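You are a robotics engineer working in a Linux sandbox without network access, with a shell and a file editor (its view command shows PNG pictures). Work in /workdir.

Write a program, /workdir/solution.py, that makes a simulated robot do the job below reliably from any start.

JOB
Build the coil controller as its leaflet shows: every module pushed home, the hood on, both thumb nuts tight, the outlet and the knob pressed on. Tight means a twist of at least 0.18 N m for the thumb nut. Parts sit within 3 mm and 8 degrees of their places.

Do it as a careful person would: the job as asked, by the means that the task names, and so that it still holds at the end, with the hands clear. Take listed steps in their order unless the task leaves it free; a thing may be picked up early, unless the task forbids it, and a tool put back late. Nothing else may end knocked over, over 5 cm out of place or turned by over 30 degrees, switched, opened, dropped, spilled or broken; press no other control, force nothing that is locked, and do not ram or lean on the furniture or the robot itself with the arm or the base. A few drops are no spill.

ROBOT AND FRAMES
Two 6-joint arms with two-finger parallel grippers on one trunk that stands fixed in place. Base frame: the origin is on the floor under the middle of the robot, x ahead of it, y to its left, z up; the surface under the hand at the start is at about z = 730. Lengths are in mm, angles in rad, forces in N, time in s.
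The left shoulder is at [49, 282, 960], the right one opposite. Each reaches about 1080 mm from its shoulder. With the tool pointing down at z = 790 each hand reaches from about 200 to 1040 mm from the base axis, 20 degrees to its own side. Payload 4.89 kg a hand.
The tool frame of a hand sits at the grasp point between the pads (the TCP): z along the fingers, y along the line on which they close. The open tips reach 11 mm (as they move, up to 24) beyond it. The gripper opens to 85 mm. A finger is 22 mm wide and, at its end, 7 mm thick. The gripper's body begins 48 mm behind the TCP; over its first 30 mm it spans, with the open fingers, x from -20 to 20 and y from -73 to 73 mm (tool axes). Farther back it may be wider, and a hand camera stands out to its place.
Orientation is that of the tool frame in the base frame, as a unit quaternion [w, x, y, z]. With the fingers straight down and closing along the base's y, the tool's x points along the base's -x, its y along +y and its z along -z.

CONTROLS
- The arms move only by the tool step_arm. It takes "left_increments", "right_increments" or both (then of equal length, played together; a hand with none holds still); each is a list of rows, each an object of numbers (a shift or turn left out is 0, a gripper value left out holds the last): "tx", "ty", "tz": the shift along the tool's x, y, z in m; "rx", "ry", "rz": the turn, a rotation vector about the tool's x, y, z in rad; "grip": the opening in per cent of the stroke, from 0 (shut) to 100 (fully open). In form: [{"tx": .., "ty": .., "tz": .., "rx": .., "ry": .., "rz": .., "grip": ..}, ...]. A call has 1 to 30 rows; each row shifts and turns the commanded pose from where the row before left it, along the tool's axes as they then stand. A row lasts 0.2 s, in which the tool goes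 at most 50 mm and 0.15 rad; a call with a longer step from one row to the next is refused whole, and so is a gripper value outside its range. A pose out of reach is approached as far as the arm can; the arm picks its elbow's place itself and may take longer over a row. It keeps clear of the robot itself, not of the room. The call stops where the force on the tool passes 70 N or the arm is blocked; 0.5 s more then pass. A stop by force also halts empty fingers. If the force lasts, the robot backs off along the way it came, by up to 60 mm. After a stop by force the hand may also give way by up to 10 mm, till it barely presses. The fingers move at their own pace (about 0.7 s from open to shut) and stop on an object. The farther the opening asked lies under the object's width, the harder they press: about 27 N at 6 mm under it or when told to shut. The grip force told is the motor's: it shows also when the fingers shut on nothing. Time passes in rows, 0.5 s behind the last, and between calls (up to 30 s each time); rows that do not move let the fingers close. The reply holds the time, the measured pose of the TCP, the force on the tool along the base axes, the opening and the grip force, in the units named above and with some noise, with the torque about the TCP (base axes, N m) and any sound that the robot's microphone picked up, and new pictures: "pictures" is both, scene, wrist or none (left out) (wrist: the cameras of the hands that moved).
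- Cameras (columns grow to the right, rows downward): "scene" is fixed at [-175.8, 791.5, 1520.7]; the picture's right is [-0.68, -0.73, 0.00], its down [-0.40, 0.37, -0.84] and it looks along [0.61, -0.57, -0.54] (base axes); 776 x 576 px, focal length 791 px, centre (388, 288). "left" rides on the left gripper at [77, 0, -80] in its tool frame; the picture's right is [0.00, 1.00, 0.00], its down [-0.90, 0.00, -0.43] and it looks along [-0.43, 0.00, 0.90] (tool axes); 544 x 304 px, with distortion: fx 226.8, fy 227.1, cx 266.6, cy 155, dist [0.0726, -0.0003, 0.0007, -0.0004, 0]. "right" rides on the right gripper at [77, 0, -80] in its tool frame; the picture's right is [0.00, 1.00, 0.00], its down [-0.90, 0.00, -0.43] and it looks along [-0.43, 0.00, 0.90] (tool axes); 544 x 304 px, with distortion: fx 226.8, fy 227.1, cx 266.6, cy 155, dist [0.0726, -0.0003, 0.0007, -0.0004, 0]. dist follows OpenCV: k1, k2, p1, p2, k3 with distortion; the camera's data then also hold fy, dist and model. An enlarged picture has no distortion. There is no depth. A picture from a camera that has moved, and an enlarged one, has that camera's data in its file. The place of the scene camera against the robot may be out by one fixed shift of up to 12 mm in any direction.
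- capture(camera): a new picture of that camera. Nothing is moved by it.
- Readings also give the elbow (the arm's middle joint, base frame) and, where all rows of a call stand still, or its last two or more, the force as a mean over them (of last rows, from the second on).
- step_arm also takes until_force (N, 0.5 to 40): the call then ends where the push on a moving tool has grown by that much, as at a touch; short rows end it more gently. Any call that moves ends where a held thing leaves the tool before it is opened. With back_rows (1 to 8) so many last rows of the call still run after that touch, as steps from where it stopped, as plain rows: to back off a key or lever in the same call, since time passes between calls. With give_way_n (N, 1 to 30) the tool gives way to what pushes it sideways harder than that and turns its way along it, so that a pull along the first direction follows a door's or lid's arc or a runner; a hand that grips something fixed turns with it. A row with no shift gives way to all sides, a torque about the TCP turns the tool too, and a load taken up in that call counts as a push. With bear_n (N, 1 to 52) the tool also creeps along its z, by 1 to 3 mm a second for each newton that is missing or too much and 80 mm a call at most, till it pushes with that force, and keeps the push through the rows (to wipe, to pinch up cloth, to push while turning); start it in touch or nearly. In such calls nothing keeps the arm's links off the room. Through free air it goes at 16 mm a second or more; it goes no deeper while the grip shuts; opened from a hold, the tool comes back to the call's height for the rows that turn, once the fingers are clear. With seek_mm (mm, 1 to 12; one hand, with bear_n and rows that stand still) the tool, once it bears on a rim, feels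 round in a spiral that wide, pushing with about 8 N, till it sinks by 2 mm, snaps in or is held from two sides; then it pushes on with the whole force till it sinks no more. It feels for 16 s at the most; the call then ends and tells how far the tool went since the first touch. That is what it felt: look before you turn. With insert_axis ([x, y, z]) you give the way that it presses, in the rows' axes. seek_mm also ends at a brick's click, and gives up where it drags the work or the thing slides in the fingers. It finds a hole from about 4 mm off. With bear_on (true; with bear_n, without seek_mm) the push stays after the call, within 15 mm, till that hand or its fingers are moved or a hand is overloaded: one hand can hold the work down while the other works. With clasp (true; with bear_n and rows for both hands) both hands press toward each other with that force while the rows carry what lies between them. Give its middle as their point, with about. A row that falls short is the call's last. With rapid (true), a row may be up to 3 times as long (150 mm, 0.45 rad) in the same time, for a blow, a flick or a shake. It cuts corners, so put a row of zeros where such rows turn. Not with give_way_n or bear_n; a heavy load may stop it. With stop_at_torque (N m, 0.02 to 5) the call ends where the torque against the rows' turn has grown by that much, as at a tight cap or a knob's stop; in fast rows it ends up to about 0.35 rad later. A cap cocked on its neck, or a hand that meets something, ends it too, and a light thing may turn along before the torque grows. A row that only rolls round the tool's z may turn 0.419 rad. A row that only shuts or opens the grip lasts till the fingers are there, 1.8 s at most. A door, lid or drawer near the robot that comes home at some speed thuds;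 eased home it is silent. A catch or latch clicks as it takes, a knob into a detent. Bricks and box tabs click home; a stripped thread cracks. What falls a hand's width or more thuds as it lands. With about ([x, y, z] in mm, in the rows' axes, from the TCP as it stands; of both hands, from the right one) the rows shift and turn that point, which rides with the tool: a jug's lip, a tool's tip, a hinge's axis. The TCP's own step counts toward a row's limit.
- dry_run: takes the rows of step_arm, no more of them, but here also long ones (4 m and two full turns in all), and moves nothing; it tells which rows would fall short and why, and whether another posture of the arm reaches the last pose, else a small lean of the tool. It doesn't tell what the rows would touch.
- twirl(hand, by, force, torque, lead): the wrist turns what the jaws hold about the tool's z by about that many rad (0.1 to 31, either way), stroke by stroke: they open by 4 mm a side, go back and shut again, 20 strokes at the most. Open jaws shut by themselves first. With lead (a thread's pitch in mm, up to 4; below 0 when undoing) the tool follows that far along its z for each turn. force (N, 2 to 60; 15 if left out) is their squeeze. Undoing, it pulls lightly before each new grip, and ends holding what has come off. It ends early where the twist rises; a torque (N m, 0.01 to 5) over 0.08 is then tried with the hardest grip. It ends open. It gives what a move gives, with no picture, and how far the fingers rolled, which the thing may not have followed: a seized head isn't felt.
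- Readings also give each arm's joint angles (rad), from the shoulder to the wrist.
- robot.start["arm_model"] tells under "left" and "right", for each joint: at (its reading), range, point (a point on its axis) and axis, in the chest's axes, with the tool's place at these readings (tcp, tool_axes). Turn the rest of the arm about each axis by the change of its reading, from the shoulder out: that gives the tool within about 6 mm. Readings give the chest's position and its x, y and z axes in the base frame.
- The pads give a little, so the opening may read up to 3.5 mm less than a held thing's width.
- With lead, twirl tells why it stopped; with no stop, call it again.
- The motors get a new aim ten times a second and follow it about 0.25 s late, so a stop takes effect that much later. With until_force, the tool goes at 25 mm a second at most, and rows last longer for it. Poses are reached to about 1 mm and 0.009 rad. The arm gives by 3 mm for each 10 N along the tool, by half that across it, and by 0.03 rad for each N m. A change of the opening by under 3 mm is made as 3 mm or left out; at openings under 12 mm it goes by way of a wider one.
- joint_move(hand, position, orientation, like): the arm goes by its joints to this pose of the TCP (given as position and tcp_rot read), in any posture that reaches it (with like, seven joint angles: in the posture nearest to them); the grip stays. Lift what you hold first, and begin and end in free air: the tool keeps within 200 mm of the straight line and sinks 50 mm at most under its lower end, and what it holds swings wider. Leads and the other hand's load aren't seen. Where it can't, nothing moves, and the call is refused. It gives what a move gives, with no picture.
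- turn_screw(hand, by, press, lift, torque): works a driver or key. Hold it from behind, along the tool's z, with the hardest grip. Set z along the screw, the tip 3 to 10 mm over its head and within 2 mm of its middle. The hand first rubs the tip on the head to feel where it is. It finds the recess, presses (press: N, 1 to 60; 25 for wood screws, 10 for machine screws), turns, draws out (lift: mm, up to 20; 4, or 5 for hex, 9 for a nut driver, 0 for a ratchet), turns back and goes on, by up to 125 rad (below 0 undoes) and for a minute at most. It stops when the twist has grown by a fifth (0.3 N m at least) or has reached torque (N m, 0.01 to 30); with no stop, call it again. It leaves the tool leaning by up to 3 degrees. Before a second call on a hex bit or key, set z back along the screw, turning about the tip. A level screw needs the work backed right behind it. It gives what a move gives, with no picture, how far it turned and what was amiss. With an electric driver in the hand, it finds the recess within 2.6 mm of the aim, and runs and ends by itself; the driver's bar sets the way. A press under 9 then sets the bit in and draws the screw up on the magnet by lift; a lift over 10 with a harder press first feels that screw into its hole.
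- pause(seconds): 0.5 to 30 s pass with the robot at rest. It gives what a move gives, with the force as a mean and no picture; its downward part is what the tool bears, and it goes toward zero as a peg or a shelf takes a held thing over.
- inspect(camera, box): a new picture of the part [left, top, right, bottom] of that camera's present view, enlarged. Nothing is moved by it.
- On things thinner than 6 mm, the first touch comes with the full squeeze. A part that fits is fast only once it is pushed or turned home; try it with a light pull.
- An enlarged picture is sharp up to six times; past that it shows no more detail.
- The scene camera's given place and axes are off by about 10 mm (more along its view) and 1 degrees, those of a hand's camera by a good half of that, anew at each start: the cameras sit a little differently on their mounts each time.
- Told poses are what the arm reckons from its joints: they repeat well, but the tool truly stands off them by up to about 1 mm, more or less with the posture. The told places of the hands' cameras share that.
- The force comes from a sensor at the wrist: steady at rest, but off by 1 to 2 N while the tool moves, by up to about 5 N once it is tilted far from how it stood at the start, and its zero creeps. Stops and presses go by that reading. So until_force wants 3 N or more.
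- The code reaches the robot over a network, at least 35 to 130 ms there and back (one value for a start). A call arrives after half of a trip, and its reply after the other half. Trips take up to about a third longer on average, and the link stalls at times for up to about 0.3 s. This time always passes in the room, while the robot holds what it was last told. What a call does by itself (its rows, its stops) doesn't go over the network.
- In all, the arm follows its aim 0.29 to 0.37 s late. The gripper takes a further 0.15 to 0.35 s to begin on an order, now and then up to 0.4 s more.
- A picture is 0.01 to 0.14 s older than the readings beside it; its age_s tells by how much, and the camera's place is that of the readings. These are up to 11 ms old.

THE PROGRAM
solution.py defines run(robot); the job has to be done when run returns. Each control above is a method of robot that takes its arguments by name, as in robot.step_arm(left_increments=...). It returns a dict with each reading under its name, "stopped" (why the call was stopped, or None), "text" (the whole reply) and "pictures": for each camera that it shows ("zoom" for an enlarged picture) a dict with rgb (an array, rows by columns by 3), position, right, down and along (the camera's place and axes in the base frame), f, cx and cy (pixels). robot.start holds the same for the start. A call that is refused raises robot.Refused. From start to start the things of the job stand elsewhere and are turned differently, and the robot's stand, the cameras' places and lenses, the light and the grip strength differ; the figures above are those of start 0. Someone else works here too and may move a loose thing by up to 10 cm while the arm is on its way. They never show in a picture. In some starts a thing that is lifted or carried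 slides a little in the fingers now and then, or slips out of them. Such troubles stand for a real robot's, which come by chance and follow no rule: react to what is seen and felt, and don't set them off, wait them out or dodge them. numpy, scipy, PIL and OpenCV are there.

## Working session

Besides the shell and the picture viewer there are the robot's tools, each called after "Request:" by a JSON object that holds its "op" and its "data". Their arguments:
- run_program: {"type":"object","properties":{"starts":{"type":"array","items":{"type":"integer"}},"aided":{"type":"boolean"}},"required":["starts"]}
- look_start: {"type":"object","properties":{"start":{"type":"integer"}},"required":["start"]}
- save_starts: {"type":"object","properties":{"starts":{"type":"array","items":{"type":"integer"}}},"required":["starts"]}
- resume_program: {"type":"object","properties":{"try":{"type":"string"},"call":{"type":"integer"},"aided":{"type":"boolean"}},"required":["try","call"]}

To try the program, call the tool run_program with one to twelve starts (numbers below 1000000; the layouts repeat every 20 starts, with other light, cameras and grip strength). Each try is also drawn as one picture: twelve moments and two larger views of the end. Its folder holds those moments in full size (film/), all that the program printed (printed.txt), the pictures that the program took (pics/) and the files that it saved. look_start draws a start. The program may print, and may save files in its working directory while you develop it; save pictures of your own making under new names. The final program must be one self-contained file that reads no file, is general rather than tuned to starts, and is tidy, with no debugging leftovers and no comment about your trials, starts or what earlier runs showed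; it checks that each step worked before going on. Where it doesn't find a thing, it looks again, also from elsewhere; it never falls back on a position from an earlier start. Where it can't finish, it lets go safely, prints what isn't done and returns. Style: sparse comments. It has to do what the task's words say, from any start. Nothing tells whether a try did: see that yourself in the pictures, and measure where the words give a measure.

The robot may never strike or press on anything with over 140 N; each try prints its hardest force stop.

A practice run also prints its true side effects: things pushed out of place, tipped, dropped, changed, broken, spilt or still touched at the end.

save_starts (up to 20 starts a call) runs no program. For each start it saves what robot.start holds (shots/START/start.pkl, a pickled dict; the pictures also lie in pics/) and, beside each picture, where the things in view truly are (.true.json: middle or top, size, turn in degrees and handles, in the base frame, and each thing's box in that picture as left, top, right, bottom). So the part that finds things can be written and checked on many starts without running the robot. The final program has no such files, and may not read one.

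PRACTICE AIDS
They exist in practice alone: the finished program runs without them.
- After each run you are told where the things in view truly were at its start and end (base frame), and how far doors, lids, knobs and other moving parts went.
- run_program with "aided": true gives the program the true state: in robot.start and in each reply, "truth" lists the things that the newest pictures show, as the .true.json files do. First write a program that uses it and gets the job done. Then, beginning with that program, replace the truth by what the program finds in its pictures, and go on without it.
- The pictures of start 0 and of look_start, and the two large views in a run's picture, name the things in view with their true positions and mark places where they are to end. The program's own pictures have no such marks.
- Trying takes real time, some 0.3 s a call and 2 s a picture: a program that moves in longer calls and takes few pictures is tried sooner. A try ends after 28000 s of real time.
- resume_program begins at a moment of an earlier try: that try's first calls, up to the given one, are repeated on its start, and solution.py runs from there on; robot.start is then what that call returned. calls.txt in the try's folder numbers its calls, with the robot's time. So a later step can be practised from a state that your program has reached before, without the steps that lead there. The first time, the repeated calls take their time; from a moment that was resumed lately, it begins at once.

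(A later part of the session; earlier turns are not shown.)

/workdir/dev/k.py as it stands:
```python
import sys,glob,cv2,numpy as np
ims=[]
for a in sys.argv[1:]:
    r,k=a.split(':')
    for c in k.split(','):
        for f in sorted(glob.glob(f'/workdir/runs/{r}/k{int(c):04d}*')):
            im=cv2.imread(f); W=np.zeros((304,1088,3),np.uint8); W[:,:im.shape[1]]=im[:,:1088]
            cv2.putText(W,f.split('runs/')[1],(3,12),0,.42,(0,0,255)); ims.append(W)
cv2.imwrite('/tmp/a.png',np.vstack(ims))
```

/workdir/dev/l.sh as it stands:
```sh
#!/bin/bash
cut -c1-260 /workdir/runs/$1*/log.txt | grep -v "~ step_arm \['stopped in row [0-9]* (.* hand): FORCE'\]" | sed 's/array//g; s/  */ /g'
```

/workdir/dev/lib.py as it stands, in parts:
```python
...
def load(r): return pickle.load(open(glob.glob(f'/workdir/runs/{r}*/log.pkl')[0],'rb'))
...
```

View /tmp/a.png

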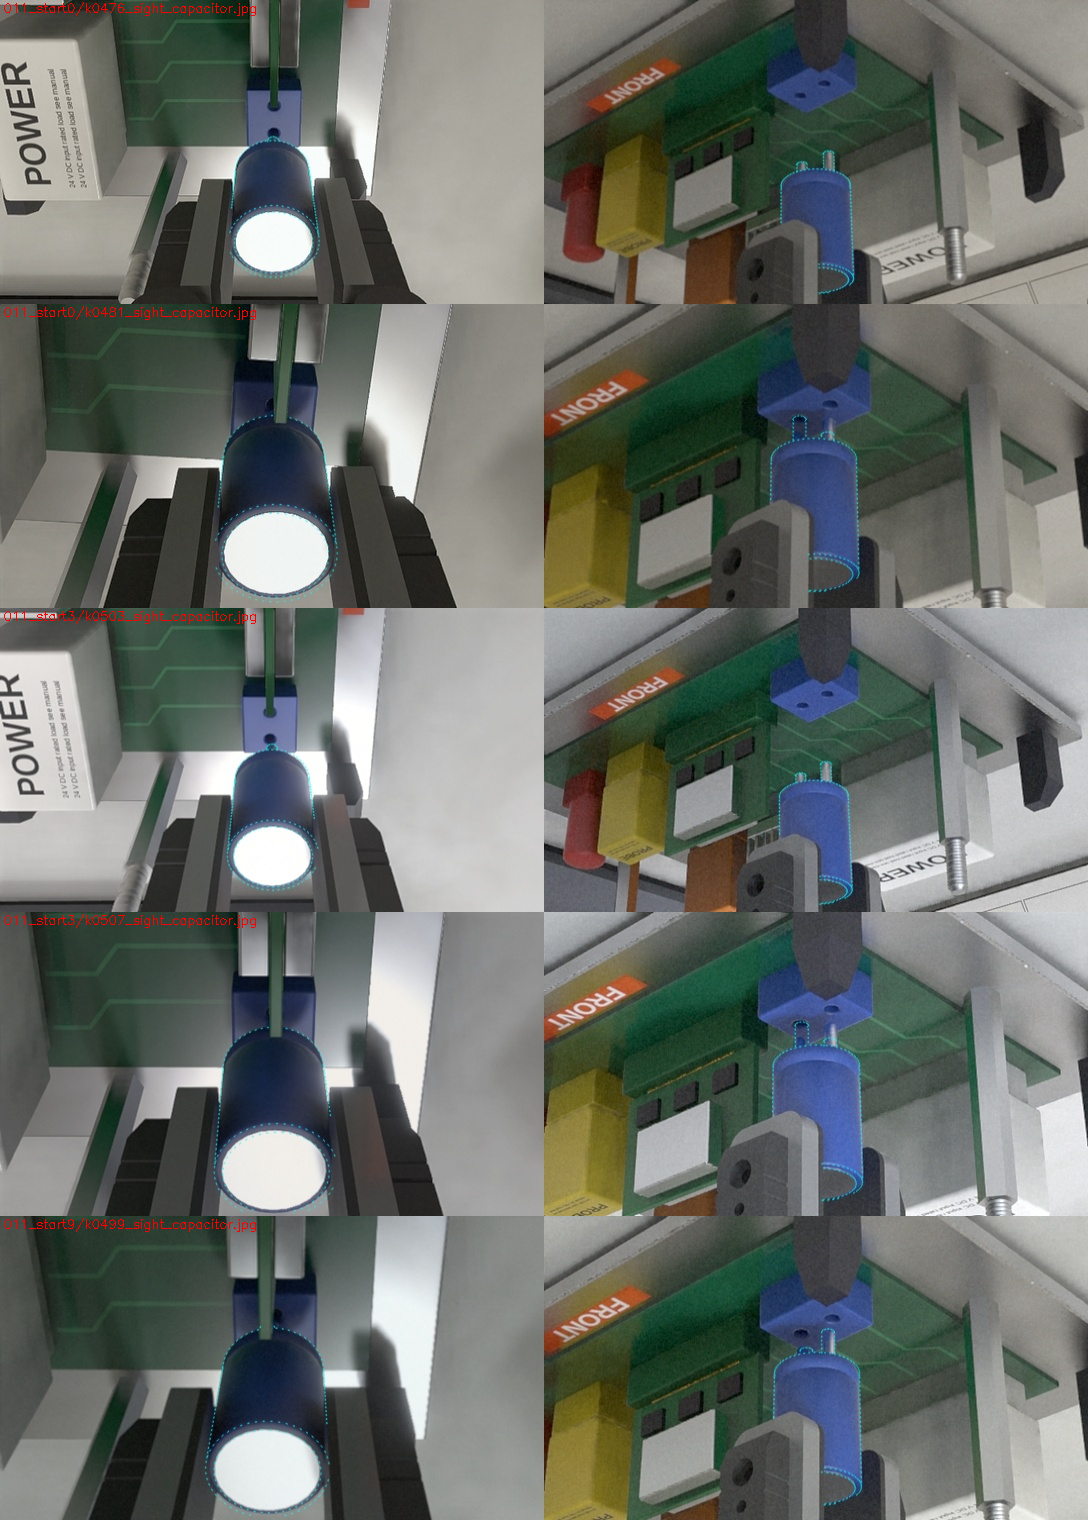

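```bash
cd /workdir && cat > dev/stats.py <<'EOF'
import sys,re,glob,numpy as np,collections
np.set_printoptions(suppress=True,precision=2,linewidth=200)
rows=collections.defaultdict(list)
for pat in sys.argv[1:]:
  for r in sorted(glob.glob(f'/workdir/runs/{pat}*')):
    last=[];cur=None
    for l in open(r+'/log.txt'):
        m=re.match(r'\[(\d+) t\d+\] (sight|contact|bear|home|heard)\b ?([a-z ]*)(.*)',l)
        if 'heard: snap' in l and cur: cur.append('SNAP')
        if not m: continue
        n,w,name,rest=m.groups(); v=[float(x) for x in re.findall(r'-?\d+\.?\d*',rest)]
        if w=='sight': kind=name.strip(); last=(last+[v])[-2:]
        if w=='contact':
            cur=[r.split('/')[-1][4:]+':'+n,'d',np.array(last[-1][:3]).round(1),np.array(last[-1][3:6]),np.array(last[-1][6:]),'c',round(-v[2],1)]; rows[kind].append(cur)
        if w=='bear' and cur: cur.append(f'{v[0]:.0f}:{v[1]:.1f}')
        if w=='home' and cur: cur+=['H',np.array(v[:3]).round(1),np.array(v[6:])]; cur=None
for k,v in rows.items():
    print(k)
    for c in v: print('  ',re.sub(r' +',' ',' '.join(map(str,c))))
EOF
python3 dev/stats.py 011
```

```text
relay
   start0:127 d [-0.4 0.3 -0.2] [0. 0.02 0.01] [0.83 0.7 ] c 7.7 14:4.3 SNAP 26:-0.1 H [-0.2 0.1 -0.7] [0.85 0.66]
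   start1:145 d [ 0.3 -0.2 0.2] [0. 0. 0.01] [0.69 0.67] c 7.7 14:4.1 SNAP 26:0.3 H [-0.2 -0. -0.6] [0.82 0.66]
   start14:144 d [ 0.1 -0. 0. ] [0. 0. 0.] [0.68 0.7 ] c 7.8 14:4.4 SNAP 26:0.1 H [ 0.1 -0.1 -0.5] [0.79 0.65]
   start17:140 d [-0.2 0.2 -0.1] [ 0.01 0. -0. ] [0.76 0.69] c 9.0 14:6.5 SNAP 26:0.3 H [ 0. -0.1 -0.5] [0.73 0.71]
   start2:127 d [-0.1 -0. -0.1] [-0. 0. 0.] [0.77 0.68] c 8.2 14:4.6 SNAP 26:0.4 H [-0.1 -0. -0.8] [0.89 0.63]
   start3:124 d [-0. -0. 0.] [ 0. -0. 0.] [0.78 0.7 ] c 8.0 14:3.8 SNAP 26:-0.1 H [-0.1 0. -0.7] [0.87 0.65]
   start5:140 d [0.6 0.2 0.3] [ 0. -0.01 -0.01] [0.78 0.68] c 7.5 14:4.1 SNAP 26:-0.5 H [-0.2 0.1 -0.9] [0.84 0.62]
   start9:151 d [ 0. -0. -0.] [-0. 0. -0.] [0.66 0.65] c 8.0 14:4.4 SNAP 26:0.1 H [-0.3 -0.1 -0.3] [0.69 0.6 ]
heat sink
   start0:156 d [ 0.2 0.1 -0. ] [-0. 0. -0.] [0.85 0.78] c 1.2 14:0.9 SNAP 26:-1.5 H [-0.2 0.3 -0. ] [0.85 0.82]
   start1:188 d [-2.4 0.5 1.4] [-0.01 -0.01 -0.01] [0.9 0.76] c 0.9 14:0.6 SNAP 26:-0.4 H [-0.1 0. 0.1] [0.91 0.79]
   start14:174 d [ 0.2 -0.2 0. ] [0. 0.01 0. ] [0.89 0.66] c 1.2 14:0.9 SNAP 26:-1.5 H [-0.1 0.3 -0.2] [0.85 0.74]
   start17:170 d [ 0.3 -0.1 0.2] [-0. -0. 0.] [0.91 0.75] c 1.0 14:0.7 SNAP 26:-0.1 H [-0. 0.2 -0.2] [0.9 0.84]
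   start2:175 d [0.3 0.6 0.3] [ 0. -0. 0.] [0.88 0.79] c 7.1 14:0.7 SNAP 26:-0.1 H [-0.1 0.2 -0.1] [0.85 0.82]
   start3:154 d [0.2 0.2 0.4] [ 0. -0.01 0. ] [0.92 0.72] c 4.9 SNAP 14:-0.3 H [-0. 0.2 -0.2] [0.84 0.82]
   start5:170 d [-0. -0.2 -0. ] [0. 0. 0.] [0.88 0.7 ] c 1.1 14:0.8 SNAP 26:-1.9 H [-0.1 0.2 -0.2] [0.83 0.76]
   start9:185 d [0.2 0. 0.2] [ 0.01 -0.01 0.01] [0.87 0.64] c 1.1 14:0.8 SNAP 26:-0.5 H [-0. 0.2 -0.2] [0.87 0.79]
power module
   start0:186 d [ 0.1 -0.1 0. ] [ 0. -0. 0.01] [0.8 0.58] c 7.6 14:1.3 SNAP 26:-0.0 H [ 0.8 -0. -0.6] [0.81 0.7 ]
   start1:218 d [-0.2 0.7 0.5] [-0. 0.02 -0.03] [0.88 0.6 ] c 8.1 14:3.9 SNAP 26:0.2 H [ 0.8 -0.3 -0.2] [0.84 0.63]
   start14:210 d [-1. 0.2 0.7] [ 0. 0.04 -0. ] [0.77 0.54] c 8.3 14:4.1 SNAP 26:-0.6 H [ 0.8 -0. -0.7] [0.86 0.63]
   start17:202 d [-0.1 -0.2 -0.2] [0. 0. 0.01] [0.79 0.63] c 7.4 14:4.6 SNAP 26:0.3 H [ 0.9 -0. -0.7] [0.87 0.66]
   start2:219 d [-0.4 0.8 0.4] [0.01 0. 0.01] [0.67 0.55] c 7.7 14:4.5 SNAP 26:-0.0 H [ 0.7 0.7 -0.8] [0.78 0.5 ]
   start3:181 d [-0.8 0.5 0.5] [ 0. 0.02 -0.02] [0.79 0.64] c 7.5 14:3.8 SNAP 26:-0.2 H [ 0.8 -0.1 -0.7] [0.86 0.63]
   start5:216 d [0.7 0.6 0.7] [ 0.01 -0.02 -0.03] [0.59 0.48] c 9.0 14:7.0 SNAP 26:-0.7 H [ 0.1 0.3 -0.9] [0.8 0.48]
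   start9:216 d [ 0.5 0.3 -0.7] [ 0. -0. -0.01] [0.79 0.59] c 8.9 14:7.0 SNAP 26:0.4 H [ 0.7 -0.1 -0.7] [0.83 0.62]
fuse
   start0:338 d [ 0.2 -0.1 -0.3] [-0.01 0.01 0. ] [0.5 0.62] c 7.7 SNAP 14:0.3 H [-0.4 0.1 -1. ] [0.62 0.71]
   start1:314 d [0.4 0.1 0.4] [ 0.01 -0.01 -0. ] [0.57 0.69] c 8.2 SNAP 14:-0.5 H [-0.4 0.1 -1. ] [0.71 0.76]
   start14:250 d [-0.2 -0. 0.1] [ 0. -0. -0.] [0.49 0.69] c 8.2 SNAP 14:-0.5 H [-0.2 -0.1 -1.1] [0.66 0.78]
   start2:288 d [ 0.2 -0.2 0.2] [-0.01 -0. 0. ] [0.52 0.7 ] c 6.5 SNAP 14:-0.9 H [-0.3 -0.1 -1.1] [0.71 0.78]
   start3:310 d [-0.5 0.3 -0. ] [ 0.02 0. -0. ] [0.59 0.68] c 8.6 SNAP 14:-0.3 H [-0.1 0.1 -1.1] [0.66 0.75]
   start5:253 d [-0.8 -0. 0.1] [0. 0.03 0. ] [0.47 0.57] c 8.8 SNAP 14:-0.0 H [-0.1 0.1 -0.9] [0.58 0.67]
   start9:349 d [-0.7 0. 0.7] [-0.01 0.02 -0. ] [0.55 0.51] c 8.7 14:3.7 SNAP 26:-5.2 H [-0.3 -0.1 -1. ] [0.62 0.69]
probe module
   start0:380 d [ 0.1 -0.7 -0.2] [ 0.01 0. -0. ] [0.69 0.72] c 6.4 SNAP 14:0.2 H [ 0.2 -0. -0.6] [0.75 0.76]
   start1:343 d [0.3 0.1 0. ] [ 0. 0.01 -0. ] [0.81 0.75] c 7.0 SNAP 14:0.2 H [ 0.3 -0.3 -0.2] [0.86 0.74]
   start14:314 d [-0.1 -0.1 -0.1] [-0. -0. -0.01] [0.59 0.75] c 7.5 SNAP 14:0.4 H [ 0.1 -0.2 -0.7] [0.78 0.75]
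   start2:317 d [-0.2 -0.1 0.4] [-0. 0. 0.01] [0.68 0.75] c 8.8 SNAP 14:-0.3 H [ 0.4 0.1 -0.5] [0.9 0.75]
   start3:420 d [-0.4 -0.1 -0.6] [-0.01 0.01 -0. ] [0.67 0.77] c 9.3 SNAP 14:0.3 H [ 0.4 -0.1 -0.4] [0.86 0.8 ]
   start5:286 d [ 0. -0. 0.] [-0. -0. 0.] [0.67 0.67] c 8.2 SNAP 14:0.2 H [ 0.4 -0.3 -0.4] [0.85 0.69]
   start9:411 d [ 0.1 0.3 -0.4] [ 0.01 -0. -0.01] [0.62 0.76] c 7.6 SNAP 14:0.4 H [ 0.4 -0.3 -0.6] [0.82 0.73]
control card
   start0:422 d [ 0.2 -0.2 0.4] [0.01 0. 0.01] [0.77 0.72] c 6.4 SNAP 14:-0.4 H [-0.5 0.2 -0.1] [0.64 0.68]
   start1:416 d [-0.2 -0.4 0. ] [-0. 0. -0.] [0.81 0.73] c 7.0 SNAP 14:-0.4 H [ 0.1 0.3 -0.2] [0.62 0.74]
   start14:374 d [-0.4 0.9 -0.4] [ 0.01 -0.01 -0.02] [0.75 0.8 ] c 6.2 SNAP 14:-0.4 H [ 0. 0.5 -0.3] [0.54 0.77]
   start2:355 d [-0.5 -0. -0.1] [-0. 0. 0.01] [0.72 0.81] c 6.4 SNAP 14:-0.3 H [-0.5 0.3 -0.5] [0.74 0.79]
   start3:449 d [ 0.2 -0.1 0.4] [-0. 0. -0.01] [0.72 0.78] c 5.8 SNAP 14:0.3 H [ 0.1 0.5 -0.4] [0.65 0.78]
   start5:315 d [-0.3 -0. 0.1] [-0. 0. 0.] [0.67 0.64] c 5.4 SNAP 14:0.1 H [-0.2 0.6 -0.4] [0.63 0.65]
   start9:461 d [ 0. -0.2 -0.1] [-0. -0. -0.01] [0.78 0.73] c 6.1 SNAP 14:0.2 H [ 0.1 0.4 -0.6] [0.69 0.72]
capacitor
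   start0:606 d [ 0.1 -0. -0.2] [-0. 0. 0.01] [0.59 0.6 ] c 9.7 14:8.9 SNAP 26:-0.8 H [-0.2 -0.1 0.2] [0.66 0.68]
   start1:454 d [-0.1 -0.3 -0.6] [ 0. -0.02 0.02] [0.62 0.59] c 9.6 14:6.8 SNAP 26:0.1 H [0.1 0. 0.1] [0.73 0.64]
   start14:407 d [-0.3 -0. -0.2] [ 0. 0.02 -0.01] [0.63 0.63] c 9.8 14:9.0 SNAP 26:-1.3 H [-0.2 0. 0.4] [0.84 0.69]
   start2:406 d [ 0.2 0.1 -0.1] [ 0. -0. -0.02] [0.74 0.68] c 8.9 14:8.6 26:7.3 SNAP 38:-3.7 H [ 0.1 0.1 -0.2] [0.82 0.75]
   start5:357 d [-0. 0.1 0.2] [ 0. -0.01 -0.03] [0.65 0.59] c 7.2 SNAP 14:-0.1 H [ 0.4 0.1 -0.3] [0.8 0.73]
   start9:578 d [ 0.3 -0.3 -0. ] [ 0. -0. -0.01] [0.68 0.64] c 7.1 SNAP 14:0.4 H [ 0.1 0. -0.3] [0.8 0.76]
hood
   start0:636 d [ 0.6 -0.5 0.3] [-0.01 -0. 0. ] [0.41 0.61] c 0.3 14:0.2 H [ 0.1 -0.4 -0. ] [0.57 0.51]
   start1:484 d [ 0.4 -0. 0.1] [0. 0. 0.] [0.53 0.67] c -0.4 14:-0.5 H [-0.3 0.2 -0.5] [0.75 0.57]
   start14:437 d [0.2 0.4 0. ] [ 0. 0. -0.] [0.52 0.7 ] c 0.1 14:-0.3 H [ 0. -0.4 -0.6] [0.71 0.63]
   start2:437 d [0.2 0. 0. ] [0. 0. 0.] [0.72 0.68] c -0.5 14:-0.8 H [ 0.2 1.1 -1. ] [0.76 0.59]
   start5:386 d [-0.3 -0. 0.3] [-0. -0. -0.] [0.66 0.59] c -0.6 14:-0.9 H [-0.2 0.1 -0.9] [0.71 0.5 ]
   start9:606 d [-0.5 0.2 0.3] [ 0. 0. -0.] [0.49 0.6 ] c -0.5 14:-0.6 H [-0.1 -0.6 -0.6] [0.7 0.54]
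thumb nut
   start0:664 d [ 0. 0.6 -0.1] [ 0.03 -0.01 -0. ] [0.63 0.38] c 6.5 H [-0.5 -0.5 0.8] [0.55 0.58]
   start0:702 d [-0.1 -0.1 -0.3] [-0. 0. 0.] [0.69 0.46] c 6.0 H [-0.2 -0.5 -0.1] [0.72 0.61]
   start1:513 d [-0.4 0.3 0.9] [ 0.01 -0.01 0. ] [0.66 0.53] c 5.9 H [ 0.1 -0. -0.5] [0.72 0.65]
   start1:548 d [0. 0. 0.2] [-0. -0. -0.] [0.62 0.54] c 6.1 H [ 0.8 0.1 -0.6] [0.71 0.64]
   start14:481 d [ 0.4 -0.3 0.2] [-0.01 -0. 0. ] [0.62 0.59] c 6.5 H [ 0.4 -0.1 -0.7] [0.7 0.55]
   start14:552 d [ 0.3 -0.1 0.1] [-0. 0.01 0. ] [0.63 0.57] c 5.8 H [ 0.2 -0.1 -0.4] [0.71 0.65]
   start2:466 d [ 0.4 -0.3 0.7] [ 0.01 -0.02 0. ] [0.71 0.47] c 10.6 H [ 0.3 -1.2 -0.4] [0.72 0.64]
   start2:508 d [ 0.1 -0.5 0. ] [ 0.01 -0.01 -0. ] [0.63 0.48] c 6.1 H [ 0.7 -0.4 -0.4] [0.7 0.64]
   start5:435 d [-0.3 -0.5 -0.2] [-0.03 0. 0. ] [0.63 0.33] c 11.4 H [ 0.6 1. -0.8] [0.71 0.63]
   start5:469 d [ 0.5 -0.2 0.2] [ 0.03 -0. 0. ] [0.64 0.47] c 11.2 H [ 0.8 0.2 -0.6] [0.67 0.59]
   start9:634 d [ 0.9 -0.5 1. ] [-0.02 -0.01 -0. ] [0.64 0.43] c 12.1
   start9:728 d [ 0.2 0.6 -0. ] [ 0.01 -0. -0. ] [0.61 0.52] c 11.6 H [-0.1 0.9 -0.3] [0.69 0.6 ]
   start9:760 d [0.3 0. 0. ] [ 0. 0.01 -0. ] [0.59 0.52] c 11.2
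outlet
   start0:737 d [-0.1 0.5 -0.2] [0.01 0. 0. ] [0.72 0.61] c 2.0 14:1.7 SNAP 26:-5.7 H [-0.3 -0.1 0.7] [0.84 0.69]
   start1:581 d [-0.3 0.1 0. ] [0. 0.02 0. ] [0.68 0.59] c 5.0 SNAP 14:0.8 H [-0.6 -0. 0.6] [0.81 0.73]
   start2:542 d [ 0.2 -0.5 -0.4] [0. 0.01 0. ] [0.73 0.68] c 2.1 14:1.8 SNAP 26:0.9 H [-0.2 -0.2 0.2] [0.87 0.57]
   start5:503 d [0.1 0.9 0.3] [0.01 0.01 0. ] [0.66 0.51] c 1.8 14:1.5 SNAP 26:-1.3 H [-0.3 -0.1 0.2] [0.82 0.56]
knob
   start0:767 d [-0.2 0.1 -0.1] [ 0. 0.01 -0. ] [0.64 0.75] c 11.2 14:2.1 SNAP 26:-6.8 H [0.7 0. 0.8] [0.73 0.74]
   start1:610 d [ 0.4 0.4 -0.3] [ 0.01 0.01 -0. ] [0.67 0.82] c 11.3 SNAP 14:1.2 H [0.7 0. 0.6] [0.75 0.76]
   start2:570 d [-0.1 0. 0. ] [ 0.01 -0. 0. ] [0.67 0.77] c 11.1 14:1.8 SNAP 26:0.1 H [0.8 0.1 0.3] [0.73 0.69]
   start5:534 d [ 0.2 -0.4 -0.1] [-0.02 -0.01 0. ] [0.73 0.69] c 7.6 SNAP 14:0.2 H [0.8 0.2 0.4] [0.69 0.72]
```

```bash
cd /workdir && python3 dev/k.py 011_start2:140,329 011_start1:355,428 011_start0:541 && python3 - <<'EOF'
import cv2,numpy as np
im=cv2.imread('/tmp/a.png')
t=[im[i*304:(i+1)*304,:544] for i in range(5)]+[np.zeros((304,544,3),np.uint8)]
cv2.imwrite('/tmp/a.png',np.vstack([np.hstack(t[i:i+2]) for i in (0,2,4)]))
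EOF
grep -h "] pick " runs/011*/log.txt | awk '{$1="";$2="";$3="";print}' | sort | awk '{n=$1; k=NF; printf "%s(%s %s %s) ", n, $(k-2),$(k-1),$k} END{print ""}' | fold -w 220; dev/l.sh 011_start3 | tail -22 | cut -c1-200
```

```text
capacitor(0.59 0.29 0.31) capacitor(0.6 0.87 1.0) capacitor(0.81 0.76 0.88) capacitor(0.84 0.7 0.44) capacitor(0.86 0.39 0.14) capacitor(1.05 0.77 0.75) capacitor(1.05 0.77 1.0) capacitor(1.12 0.82 0.62) capacitor(1.2 0.
78 0.79) capacitor(1.2 0.91 0.65) capacitor(1.21 0.73 1.0) capacitor(1.36 0.74 1.0) capacitor(1.51 0.77 0.94) capacitor(1.58 0.85 0.52) capacitor(2.2 0.86 0.52) control(0.31 0.85 0.38) control(0.32 0.84 0.53) control(0.4
2 0.82 0.46) control(0.42 0.86 0.15) control(0.46 0.73 0.54) control(0.5 0.33 0.36) control(0.5 0.63 0.28) control(0.55 0.85 0.46) control(0.61 0.81 0.46) control(0.99 0.71 0.34) control(1.11 0.22 0.43) fuse(0.32 0.65 1.
0) fuse(0.39 0.56 0.98) fuse(0.39 0.65 1.0) fuse(0.4 0.61 1.0) fuse(0.42 0.67 1.0) fuse(0.44 0.71 1.0) fuse(0.57 0.72 1.0) fuse(0.57 0.74 1.0) fuse(0.58 0.69 1.0) fuse(0.6 0.76 1.0) fuse(0.62 0.68 1.0) fuse(0.63 0.64 1.0
) fuse(0.64 0.65 1.0) fuse(0.65 0.61 1.0) fuse(0.65 0.64 1.0) fuse(0.67 0.62 1.0) fuse(0.68 0.8 1.0) fuse(0.71 0.62 1.0) fuse(0.72 0.61 1.0) fuse(0.76 0.63 1.0) fuse(0.81 0.72 1.0) fuse(0.83 0.62 1.0) fuse(0.86 0.64 1.0)
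 fuse(0.91 0.7 1.0) fuse(0.91 0.78 1.0) fuse(1.06 0.78 1.0) fuse(1.12 0.67 1.0) fuse(1.14 0.67 1.0) fuse(1.2 0.7 1.0) fuse(1.27 0.68 1.0) heat(0.44 0.81 1.0) heat(0.45 0.53 1.0) heat(0.46 0.78 1.0) heat(0.47 0.77 1.0) he
at(0.56 0.55 1.0) heat(0.58 0.82 1.0) heat(0.68 0.78 1.0) heat(0.77 0.76 1.0) heat(0.99 0.77 1.0) heat(1.66 0.77 1.0) hood(0.31 0.69 0.82) hood(0.35 0.69 0.77) hood(0.41 0.7 0.87) hood(0.47 0.69 0.87) hood(0.48 0.73 0.9)
 hood(0.73 0.73 0.78) knob(0.46 0.92 1.0) knob(0.47 0.93 1.0) knob(1.06 0.92 1.0) knob(1.23 0.91 1.0) outlet(0.26 0.78 0.86) outlet(0.34 0.8 0.86) outlet(0.49 0.76 0.86) outlet(0.59 0.79 0.86) power(0.22 0.9 1.0) power(0
.24 0.92 1.0) power(0.38 0.91 1.0) power(0.43 0.91 1.0) power(0.58 0.92 1.0) power(0.65 0.91 1.0) power(0.92 0.72 1.0) power(1.8 0.71 1.0) probe(0.05 0.81 1.0) probe(0.25 0.83 1.0) probe(0.29 0.82 0.91) probe(0.41 0.84 1
.0) probe(0.43 0.78 1.0) probe(0.51 0.76 1.0) probe(0.61 0.35 0.65) probe(0.65 0.86 1.0) probe(0.69 0.76 0.8) probe(0.84 0.41 0.73) probe(0.87 0.44 0.69) probe(1.16 0.53 0.9) relay(0.22 0.71 1.0) relay(0.3 0.84 1.0) rela
y(0.31 0.87 0.98) relay(0.34 0.73 1.0) relay(0.45 0.64 1.0) relay(0.49 0.7 1.0) relay(0.71 0.85 1.0) relay(0.96 0.75 1.0) thumb(0.12 0.71 0.84) thumb(0.22 0.75 0.87) thumb(0.23 0.68 0.84) thumb(0.34 0.74 0.87) thumb(0.36
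 0.85 0.82) thumb(0.42 0.73 0.87) thumb(0.46 0.69 0.93) thumb(0.48 0.75 0.84) thumb(0.52 0.71 0.84) thumb(0.55 0.68 0.84) thumb(0.6 0.46 0.89) thumb(0.66 0.69 0.93) thumb(0.68 0.54 1.0) thumb(0.73 0.73 0.93) thumb(0.87 0
.67 0.84) 
[546 t1130] sightings capacitor []
[548 t1132] sightings capacitor []
[550 t1136] sightings capacitor []
[552 t1139] sightings capacitor []
[554 t1141] sightings capacitor []
[556 t1144] sightings capacitor []
[558 t1146] sightings capacitor []
[560 t1148] sightings capacitor []
[562 t1151] sightings capacitor []
[563 t1152] ~ step_arm ['the right forearm leant on something, up to 25 N', 'stops so far: 1', 'stopped in row 5 (right hand): the arm was blocked; the commanded pose is now the measured one']
[564 t1155] ~ step_arm ['the right forearm leant on something, up to 6 N', 'stops so far: 1']
[565 t1155] sightings capacitor []
[566 t1157] ~ step_arm ['stops so far: 1']
[567 t1157] sightings capacitor []
[568 t1158] ~ step_arm ['the right forearm leant on something, up to 47 N', 'stops so far: 2', 'stopped in row 2 (right hand): the arm was blocked (forearm on something outside); the commanded pose is
[569 t1160] ~ step_arm ['the right forearm leant on something, up to 65 N', 'hardest press of base, trunk or arm so far: 59 N', 'stops so far: 3', 'stopped in row 2 (right hand): the arm was blocked (
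[570 t1161] ~ step_arm ['the right forearm leant on something, up to 52 N', 'hardest press of base, trunk or arm so far: 59 N', 'stops so far: 4', 'stopped in row 3 (right hand): the arm was blocked (
[571 t1162] ~ step_arm ['the right forearm leant on something, up to 11 N', 'hardest press of base, trunk or arm so far: 59 N', 'stops so far: 4']
[572 t1163] ~ step_arm ['the right forearm leant on something, up to 11 N', 'hardest press of base, trunk or arm so far: 59 N', 'stops so far: 4']
[573 t1167] ~ step_arm ['the right forearm leant on something, up to 15 N', 'hardest press of base, trunk or arm so far: 59 N', 'stops so far: 4']
[574 t1170] ~ step_arm ['the right forearm leant on something, up to 12 N', 'hardest press of base, trunk or arm so far: 59 N', 'stops so far: 4']
[574 t1170] rss 241 real 997.14 cpu 185.89
```

View /tmp/a.png

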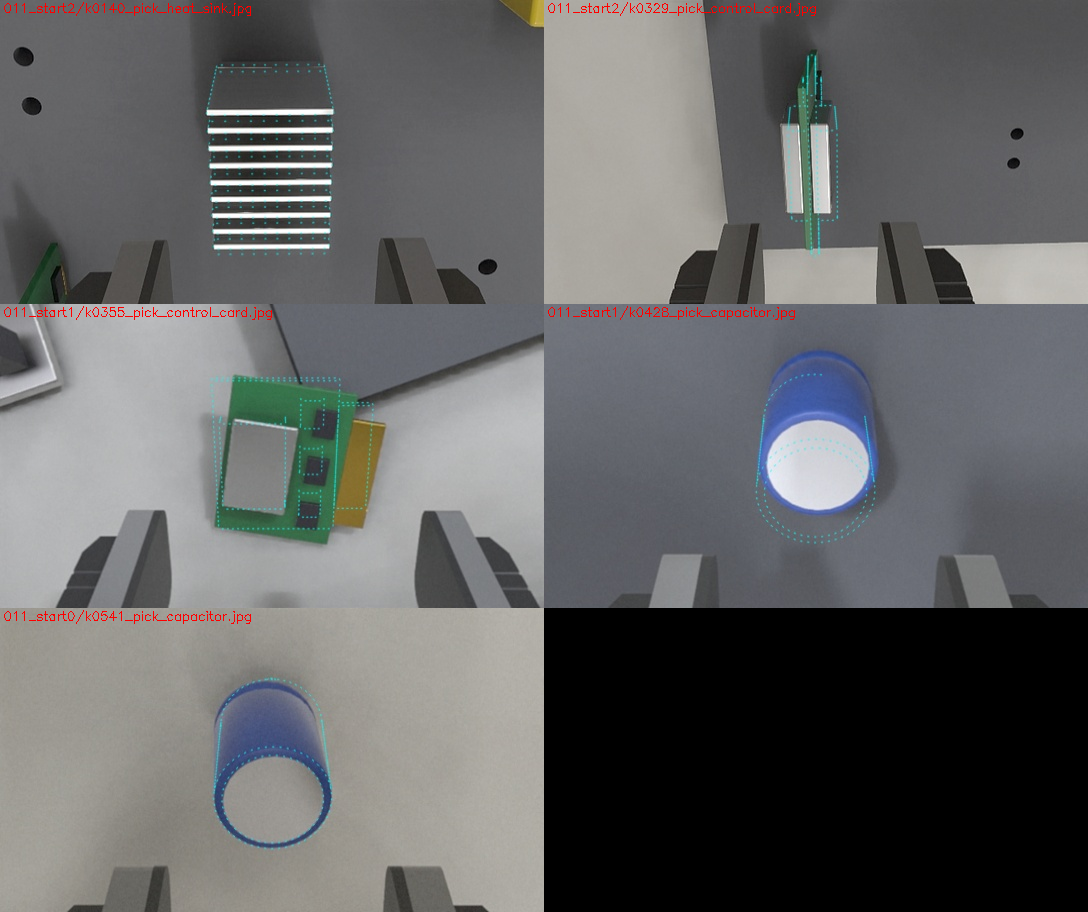

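```bash
cd /workdir && python3 - <<'EOF'
import pickle,numpy as np
s,C,_=pickle.load(open('runs/011_start3/log.pkl','rb'))
for i in range(505,len(C)):
    n,k,o=C[i]
    if isinstance(o,dict) and n=='step_arm' and i>538: print(i+1,list(k)[0][:5],len(list(k.values())[0]),o['right_position'],np.round(o['right_tcp_rot'],2),o['right_elbow'],o['left_position'],o['stopped'] and o['stopped'][:50])
EOF
ls runs/011_start3 | grep -v "^k0"; ls runs/011_start3/film; dev/l.sh 011_start3 | sed -n '/507 t1040. TROUBLE/,+12p' | cut -c1-200
```

```text
540 left_ 6 [378.3, -398.7, 990.3] [ 0.  0.  1. -0.] [-111.9, -346.9, 1342.1] [625.4, 170.9, 910.7] None
542 left_ 15 [378.3, -398.7, 990.3] [0. 0. 1. 0.] [-111.9, -346.9, 1342.1] [625.8, 158.0, 864.8] None
544 left_ 11 [378.7, -398.9, 990.2] [ 0.  0.  1. -0.] [-111.9, -346.9, 1342.1] [380.8, 400.3, 991.4] None
545 right 15 [740.7, -90.6, 1056.1] [-0.16  0.69  0.69  0.16] [274.9, -384.9, 1325.1] [381.0, 400.3, 991.3] None
547 right 8 [499.7, -220.1, 1054.9] [-0.16  0.69  0.69  0.16] [10.9, -408.9, 1382.2] [381.1, 400.3, 991.3] None
549 left_ 15 [499.9, -220.1, 1054.9] [-0.16  0.69  0.69  0.16] [12.1, -408.9, 1382.0] [501.1, 369.8, 1052.9] None
551 right 8 [740.2, -221.0, 1054.6] [-0.16  0.69  0.69  0.16] [247.1, -423.9, 1342.1] [500.8, 369.7, 1053.0] None
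553 left_ 7 [740.4, -220.8, 1054.6] [-0.16  0.69  0.69  0.16] [247.1, -423.9, 1342.1] [739.7, 369.0, 1054.0] None
555 right 8 [501.1, -352.3, 1055.5] [-0.16  0.69  0.69  0.16] [7.9, -390.9, 1380.9] [740.1, 369.5, 1054.4] None
557 left_ 8 [501.2, -352.1, 1055.7] [-0.16  0.69  0.69  0.16] [9.0, -391.0, 1380.9] [501.1, 498.9, 1054.0] None
559 left_ 7 [501.1, -352.0, 1055.8] [-0.16  0.69  0.69  0.16] [9.0, -391.0, 1380.9] [740.0, 498.9, 1054.2] None
561 right 7 [740.9, -350.4, 1054.0] [-0.16  0.69  0.69  0.16] [238.8, -458.2, 1344.0] [740.1, 498.7, 1054.4] None
563 right 8 [642.8, -401.9, 1055.0] [-0.15  0.69  0.69  0.16] [146.9, -446.9, 1374.9] [740.7, 498.8, 1054.5] stopped in row 5 (right hand): the arm was blocked
564 left_ 8 [642.9, -401.9, 1054.6] [-0.15  0.69  0.69  0.16] [146.9, -446.9, 1374.9] [498.9, 628.1, 1053.5] None
566 left_ 8 [642.8, -402.0, 1054.6] [-0.15  0.69  0.69  0.16] [146.9, -446.9, 1374.9] [741.1, 628.5, 1054.2] None
568 right 5 [647.1, -401.8, 1056.5] [-0.15  0.69  0.69  0.16] [151.0, -449.0, 1374.1] [740.8, 628.8, 1054.2] stopped in row 2 (right hand): the arm was blocked
569 right 8 [642.2, -391.6, 1054.9] [-0.16  0.68  0.69  0.16] [147.0, -445.1, 1375.1] [741.0, 627.3, 1054.8] stopped in row 2 (right hand): the arm was blocked
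570 right 8 [646.8, -402.1, 1055.7] [-0.15  0.68  0.7   0.16] [152.0, -449.1, 1374.0] [741.0, 627.7, 1054.6] stopped in row 3 (right hand): the arm was blocked
571 left_ 1 [646.6, -402.2, 1055.4] [-0.15  0.68  0.7   0.16] [152.0, -449.1, 1374.0] [740.8, 628.1, 1054.5] None
572 right 1 [646.6, -402.2, 1055.4] [-0.15  0.68  0.7   0.16] [152.0, -449.1, 1374.0] [740.8, 628.1, 1054.5] None
573 left_ 15 [646.5, -402.2, 1055.4] [-0.15  0.68  0.7   0.16] [152.0, -449.1, 1374.0] [379.3, 400.2, 989.9] None
574 right 15 [380.5, -400.6, 990.7] [ 0. -0.  1.  0.] [-110.1, -346.0, 1343.0] [379.7, 399.8, 990.1] None
calls.txt
film
film.png
keep.pkl
log.pkl
log.txt
pics
printed.txt
solution.py
00_0s.png
01_44s.png
02_83s.png
03_133s.png
04_210s.png
05_293s.png
06_361s.png
07_500s.png
08_708s.png
09_873s.png
10_1023s.png
11_1170s.png
[507 t1040] TROUBLE the capacitor cannot be fitted as it is held
[519 t1066] not there capacitor [500.4 73.94 730. ] 0.69
[521 t1069] sightings capacitor [([623., 127., 761.])]
[525 t1075] examine capacitor [626.15 116.74 775.65 -1.08 -1.2 -1.34] [0.56 0.47] 0.35 0.96
[528 t1087] sightings capacitor []
[530 t1091] sightings capacitor []
[533 t1097] sightings capacitor [([626., 133., 761.])]
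[537 t1104] examine capacitor [618.76 116.8 777.73 -0.72 1.79 1.72] [0.48 0.38] 0.6 0.99
[539 t1112] sightings capacitor [([626., 136., 761.])]
[543 t1118] examine capacitor [619.08 116.83 778.38 -0.43 -2.06 -1.93] [0.41 0.35] 0.47 0.97
[546 t1130] sightings capacitor []
[548 t1132] sightings capacitor []
[550 t1136] sightings capacitor []
```

View /workdir/runs/011_start3/film/11_1170s.png

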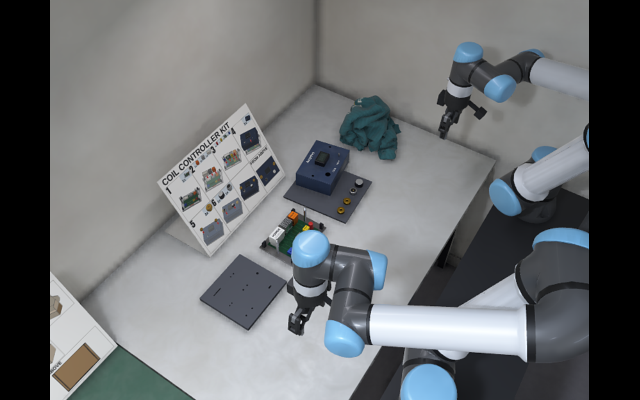

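```bash
cd /workdir && python3 - <<'EOF'
import cv2,numpy as np,glob
ims=[cv2.resize(cv2.imread(glob.glob(f'shots/{s}/pics/*scene.png')[0]),(388,288),interpolation=cv2.INTER_AREA) for s in range(20)]
for s,im in enumerate(ims): cv2.putText(im,str(s),(3,20),0,.7,(0,0,255),2)
cv2.imwrite('/tmp/b.png',np.vstack([np.hstack(ims[i:i+4]) for i in range(0,20,4)]))
EOF
cat shots/3/pics/*scene.true.json | python3 -c "
import json,sys
d=json.load(sys.stdin)
for t in (d if isinstance(d,list) else d['things']): print({k:v for k,v in t.items() if k!='box'})" | cut -c1-200
```

```text
{'name': 'controller hood', 'centre': [732.0, -211.0, 779.0], 'size': [180.0, 130.0, 80.0], 'yaw': -80.0, 'tilt': 0, 'foot_top_z': [739.0, 819.0]}
{'name': 'power module', 'centre': [608.0, 375.0, 757.0], 'size': [48.0, 28.0, 40.0], 'yaw': -90.0, 'tilt': 0, 'foot_top_z': [737.0, 777.0]}
{'name': 'heat sink', 'centre': [668.0, 317.0, 757.0], 'size': [34.0, 26.0, 41.0], 'yaw': -90.0, 'tilt': 0, 'foot_top_z': [737.0, 778.0]}
{'name': 'relay', 'centre': [728.0, 305.0, 756.0], 'size': [26.0, 24.0, 39.0], 'yaw': -90.0, 'tilt': 0, 'foot_top_z': [737.0, 776.0]}
{'name': 'capacitor', 'centre': [768.0, 353.0, 740.0], 'size': [20.0, 20.0, 39.0], 'yaw': -180.0, 'tilt': 90, 'foot_top_z': [728.0, 751.0]}
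{'name': 'control card', 'centre': [728.0, 375.0, 758.0], 'size': [46.0, 12.0, 42.0], 'yaw': -90.0, 'tilt': 0, 'foot_top_z': [737.0, 779.0]}
{'name': 'probe module', 'centre': [484.0, 239.0, 737.0], 'size': [20.0, 15.0, 35.0], 'yaw': -156.0, 'tilt': 90, 'foot_top_z': [730.0, 745.0]}
{'name': 'plug-in fuse', 'centre': [600.0, 217.0, 737.0], 'size': [15.0, 15.0, 31.0], 'yaw': 171.0, 'tilt': 90, 'foot_top_z': [730.0, 745.0]}
{'name': 'thumb nut', 'centre': [585.0, -94.0, 743.0], 'size': [26.0, 26.0, 18.0], 'yaw': 95.0, 'tilt': 0, 'foot_top_z': [734.0, 752.0]}
{'name': 'thumb nut', 'centre': [589.0, -140.0, 743.0], 'size': [26.0, 26.0, 18.0], 'yaw': 95.0, 'tilt': 0, 'foot_top_z': [734.0, 752.0]}
{'name': 'coil outlet', 'centre': [593.0, -188.0, 745.0], 'size': [25.0, 25.0, 22.0], 'yaw': -85.0, 'tilt': 0, 'foot_top_z': [734.0, 756.0]}
{'name': 'heat knob', 'centre': [597.0, -236.0, 744.0], 'size': [30.0, 30.0, 20.0], 'yaw': -85.0, 'tilt': 0, 'foot_top_z': [734.0, 754.0]}
{'name': 'hood mat', 'centre': [676.0, -159.0, 734.0], 'size': [210.0, 240.0, 9.0], 'yaw': -85.0, 'tilt': 0, 'foot_top_z': [730.0, 739.0]}
{'name': 'module block', 'centre': [668.0, 325.0, 738.0], 'size': [190.0, 180.0, 16.0], 'yaw': -90.0, 'tilt': 0, 'foot_top_z': [730.0, 746.0]}
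{'name': 'controller chassis', 'centre': [658.0, 80.0, 770.0], 'size': [186.0, 136.0, 81.0], 'yaw': -90.0, 'tilt': 0, 'foot_top_z': [730.0, 811.0]}
{'name': 'teal t-shirt', 'centre': [701.0, -482.0, 774.0], 'corners': [[553.0, -417.0, 737.0], [600.0, -567.0, 732.0], [776.0, -545.0, 791.0], [772.0, -392.0, 733.0]], 'top_z': 874.0, 'own_corners': [
```

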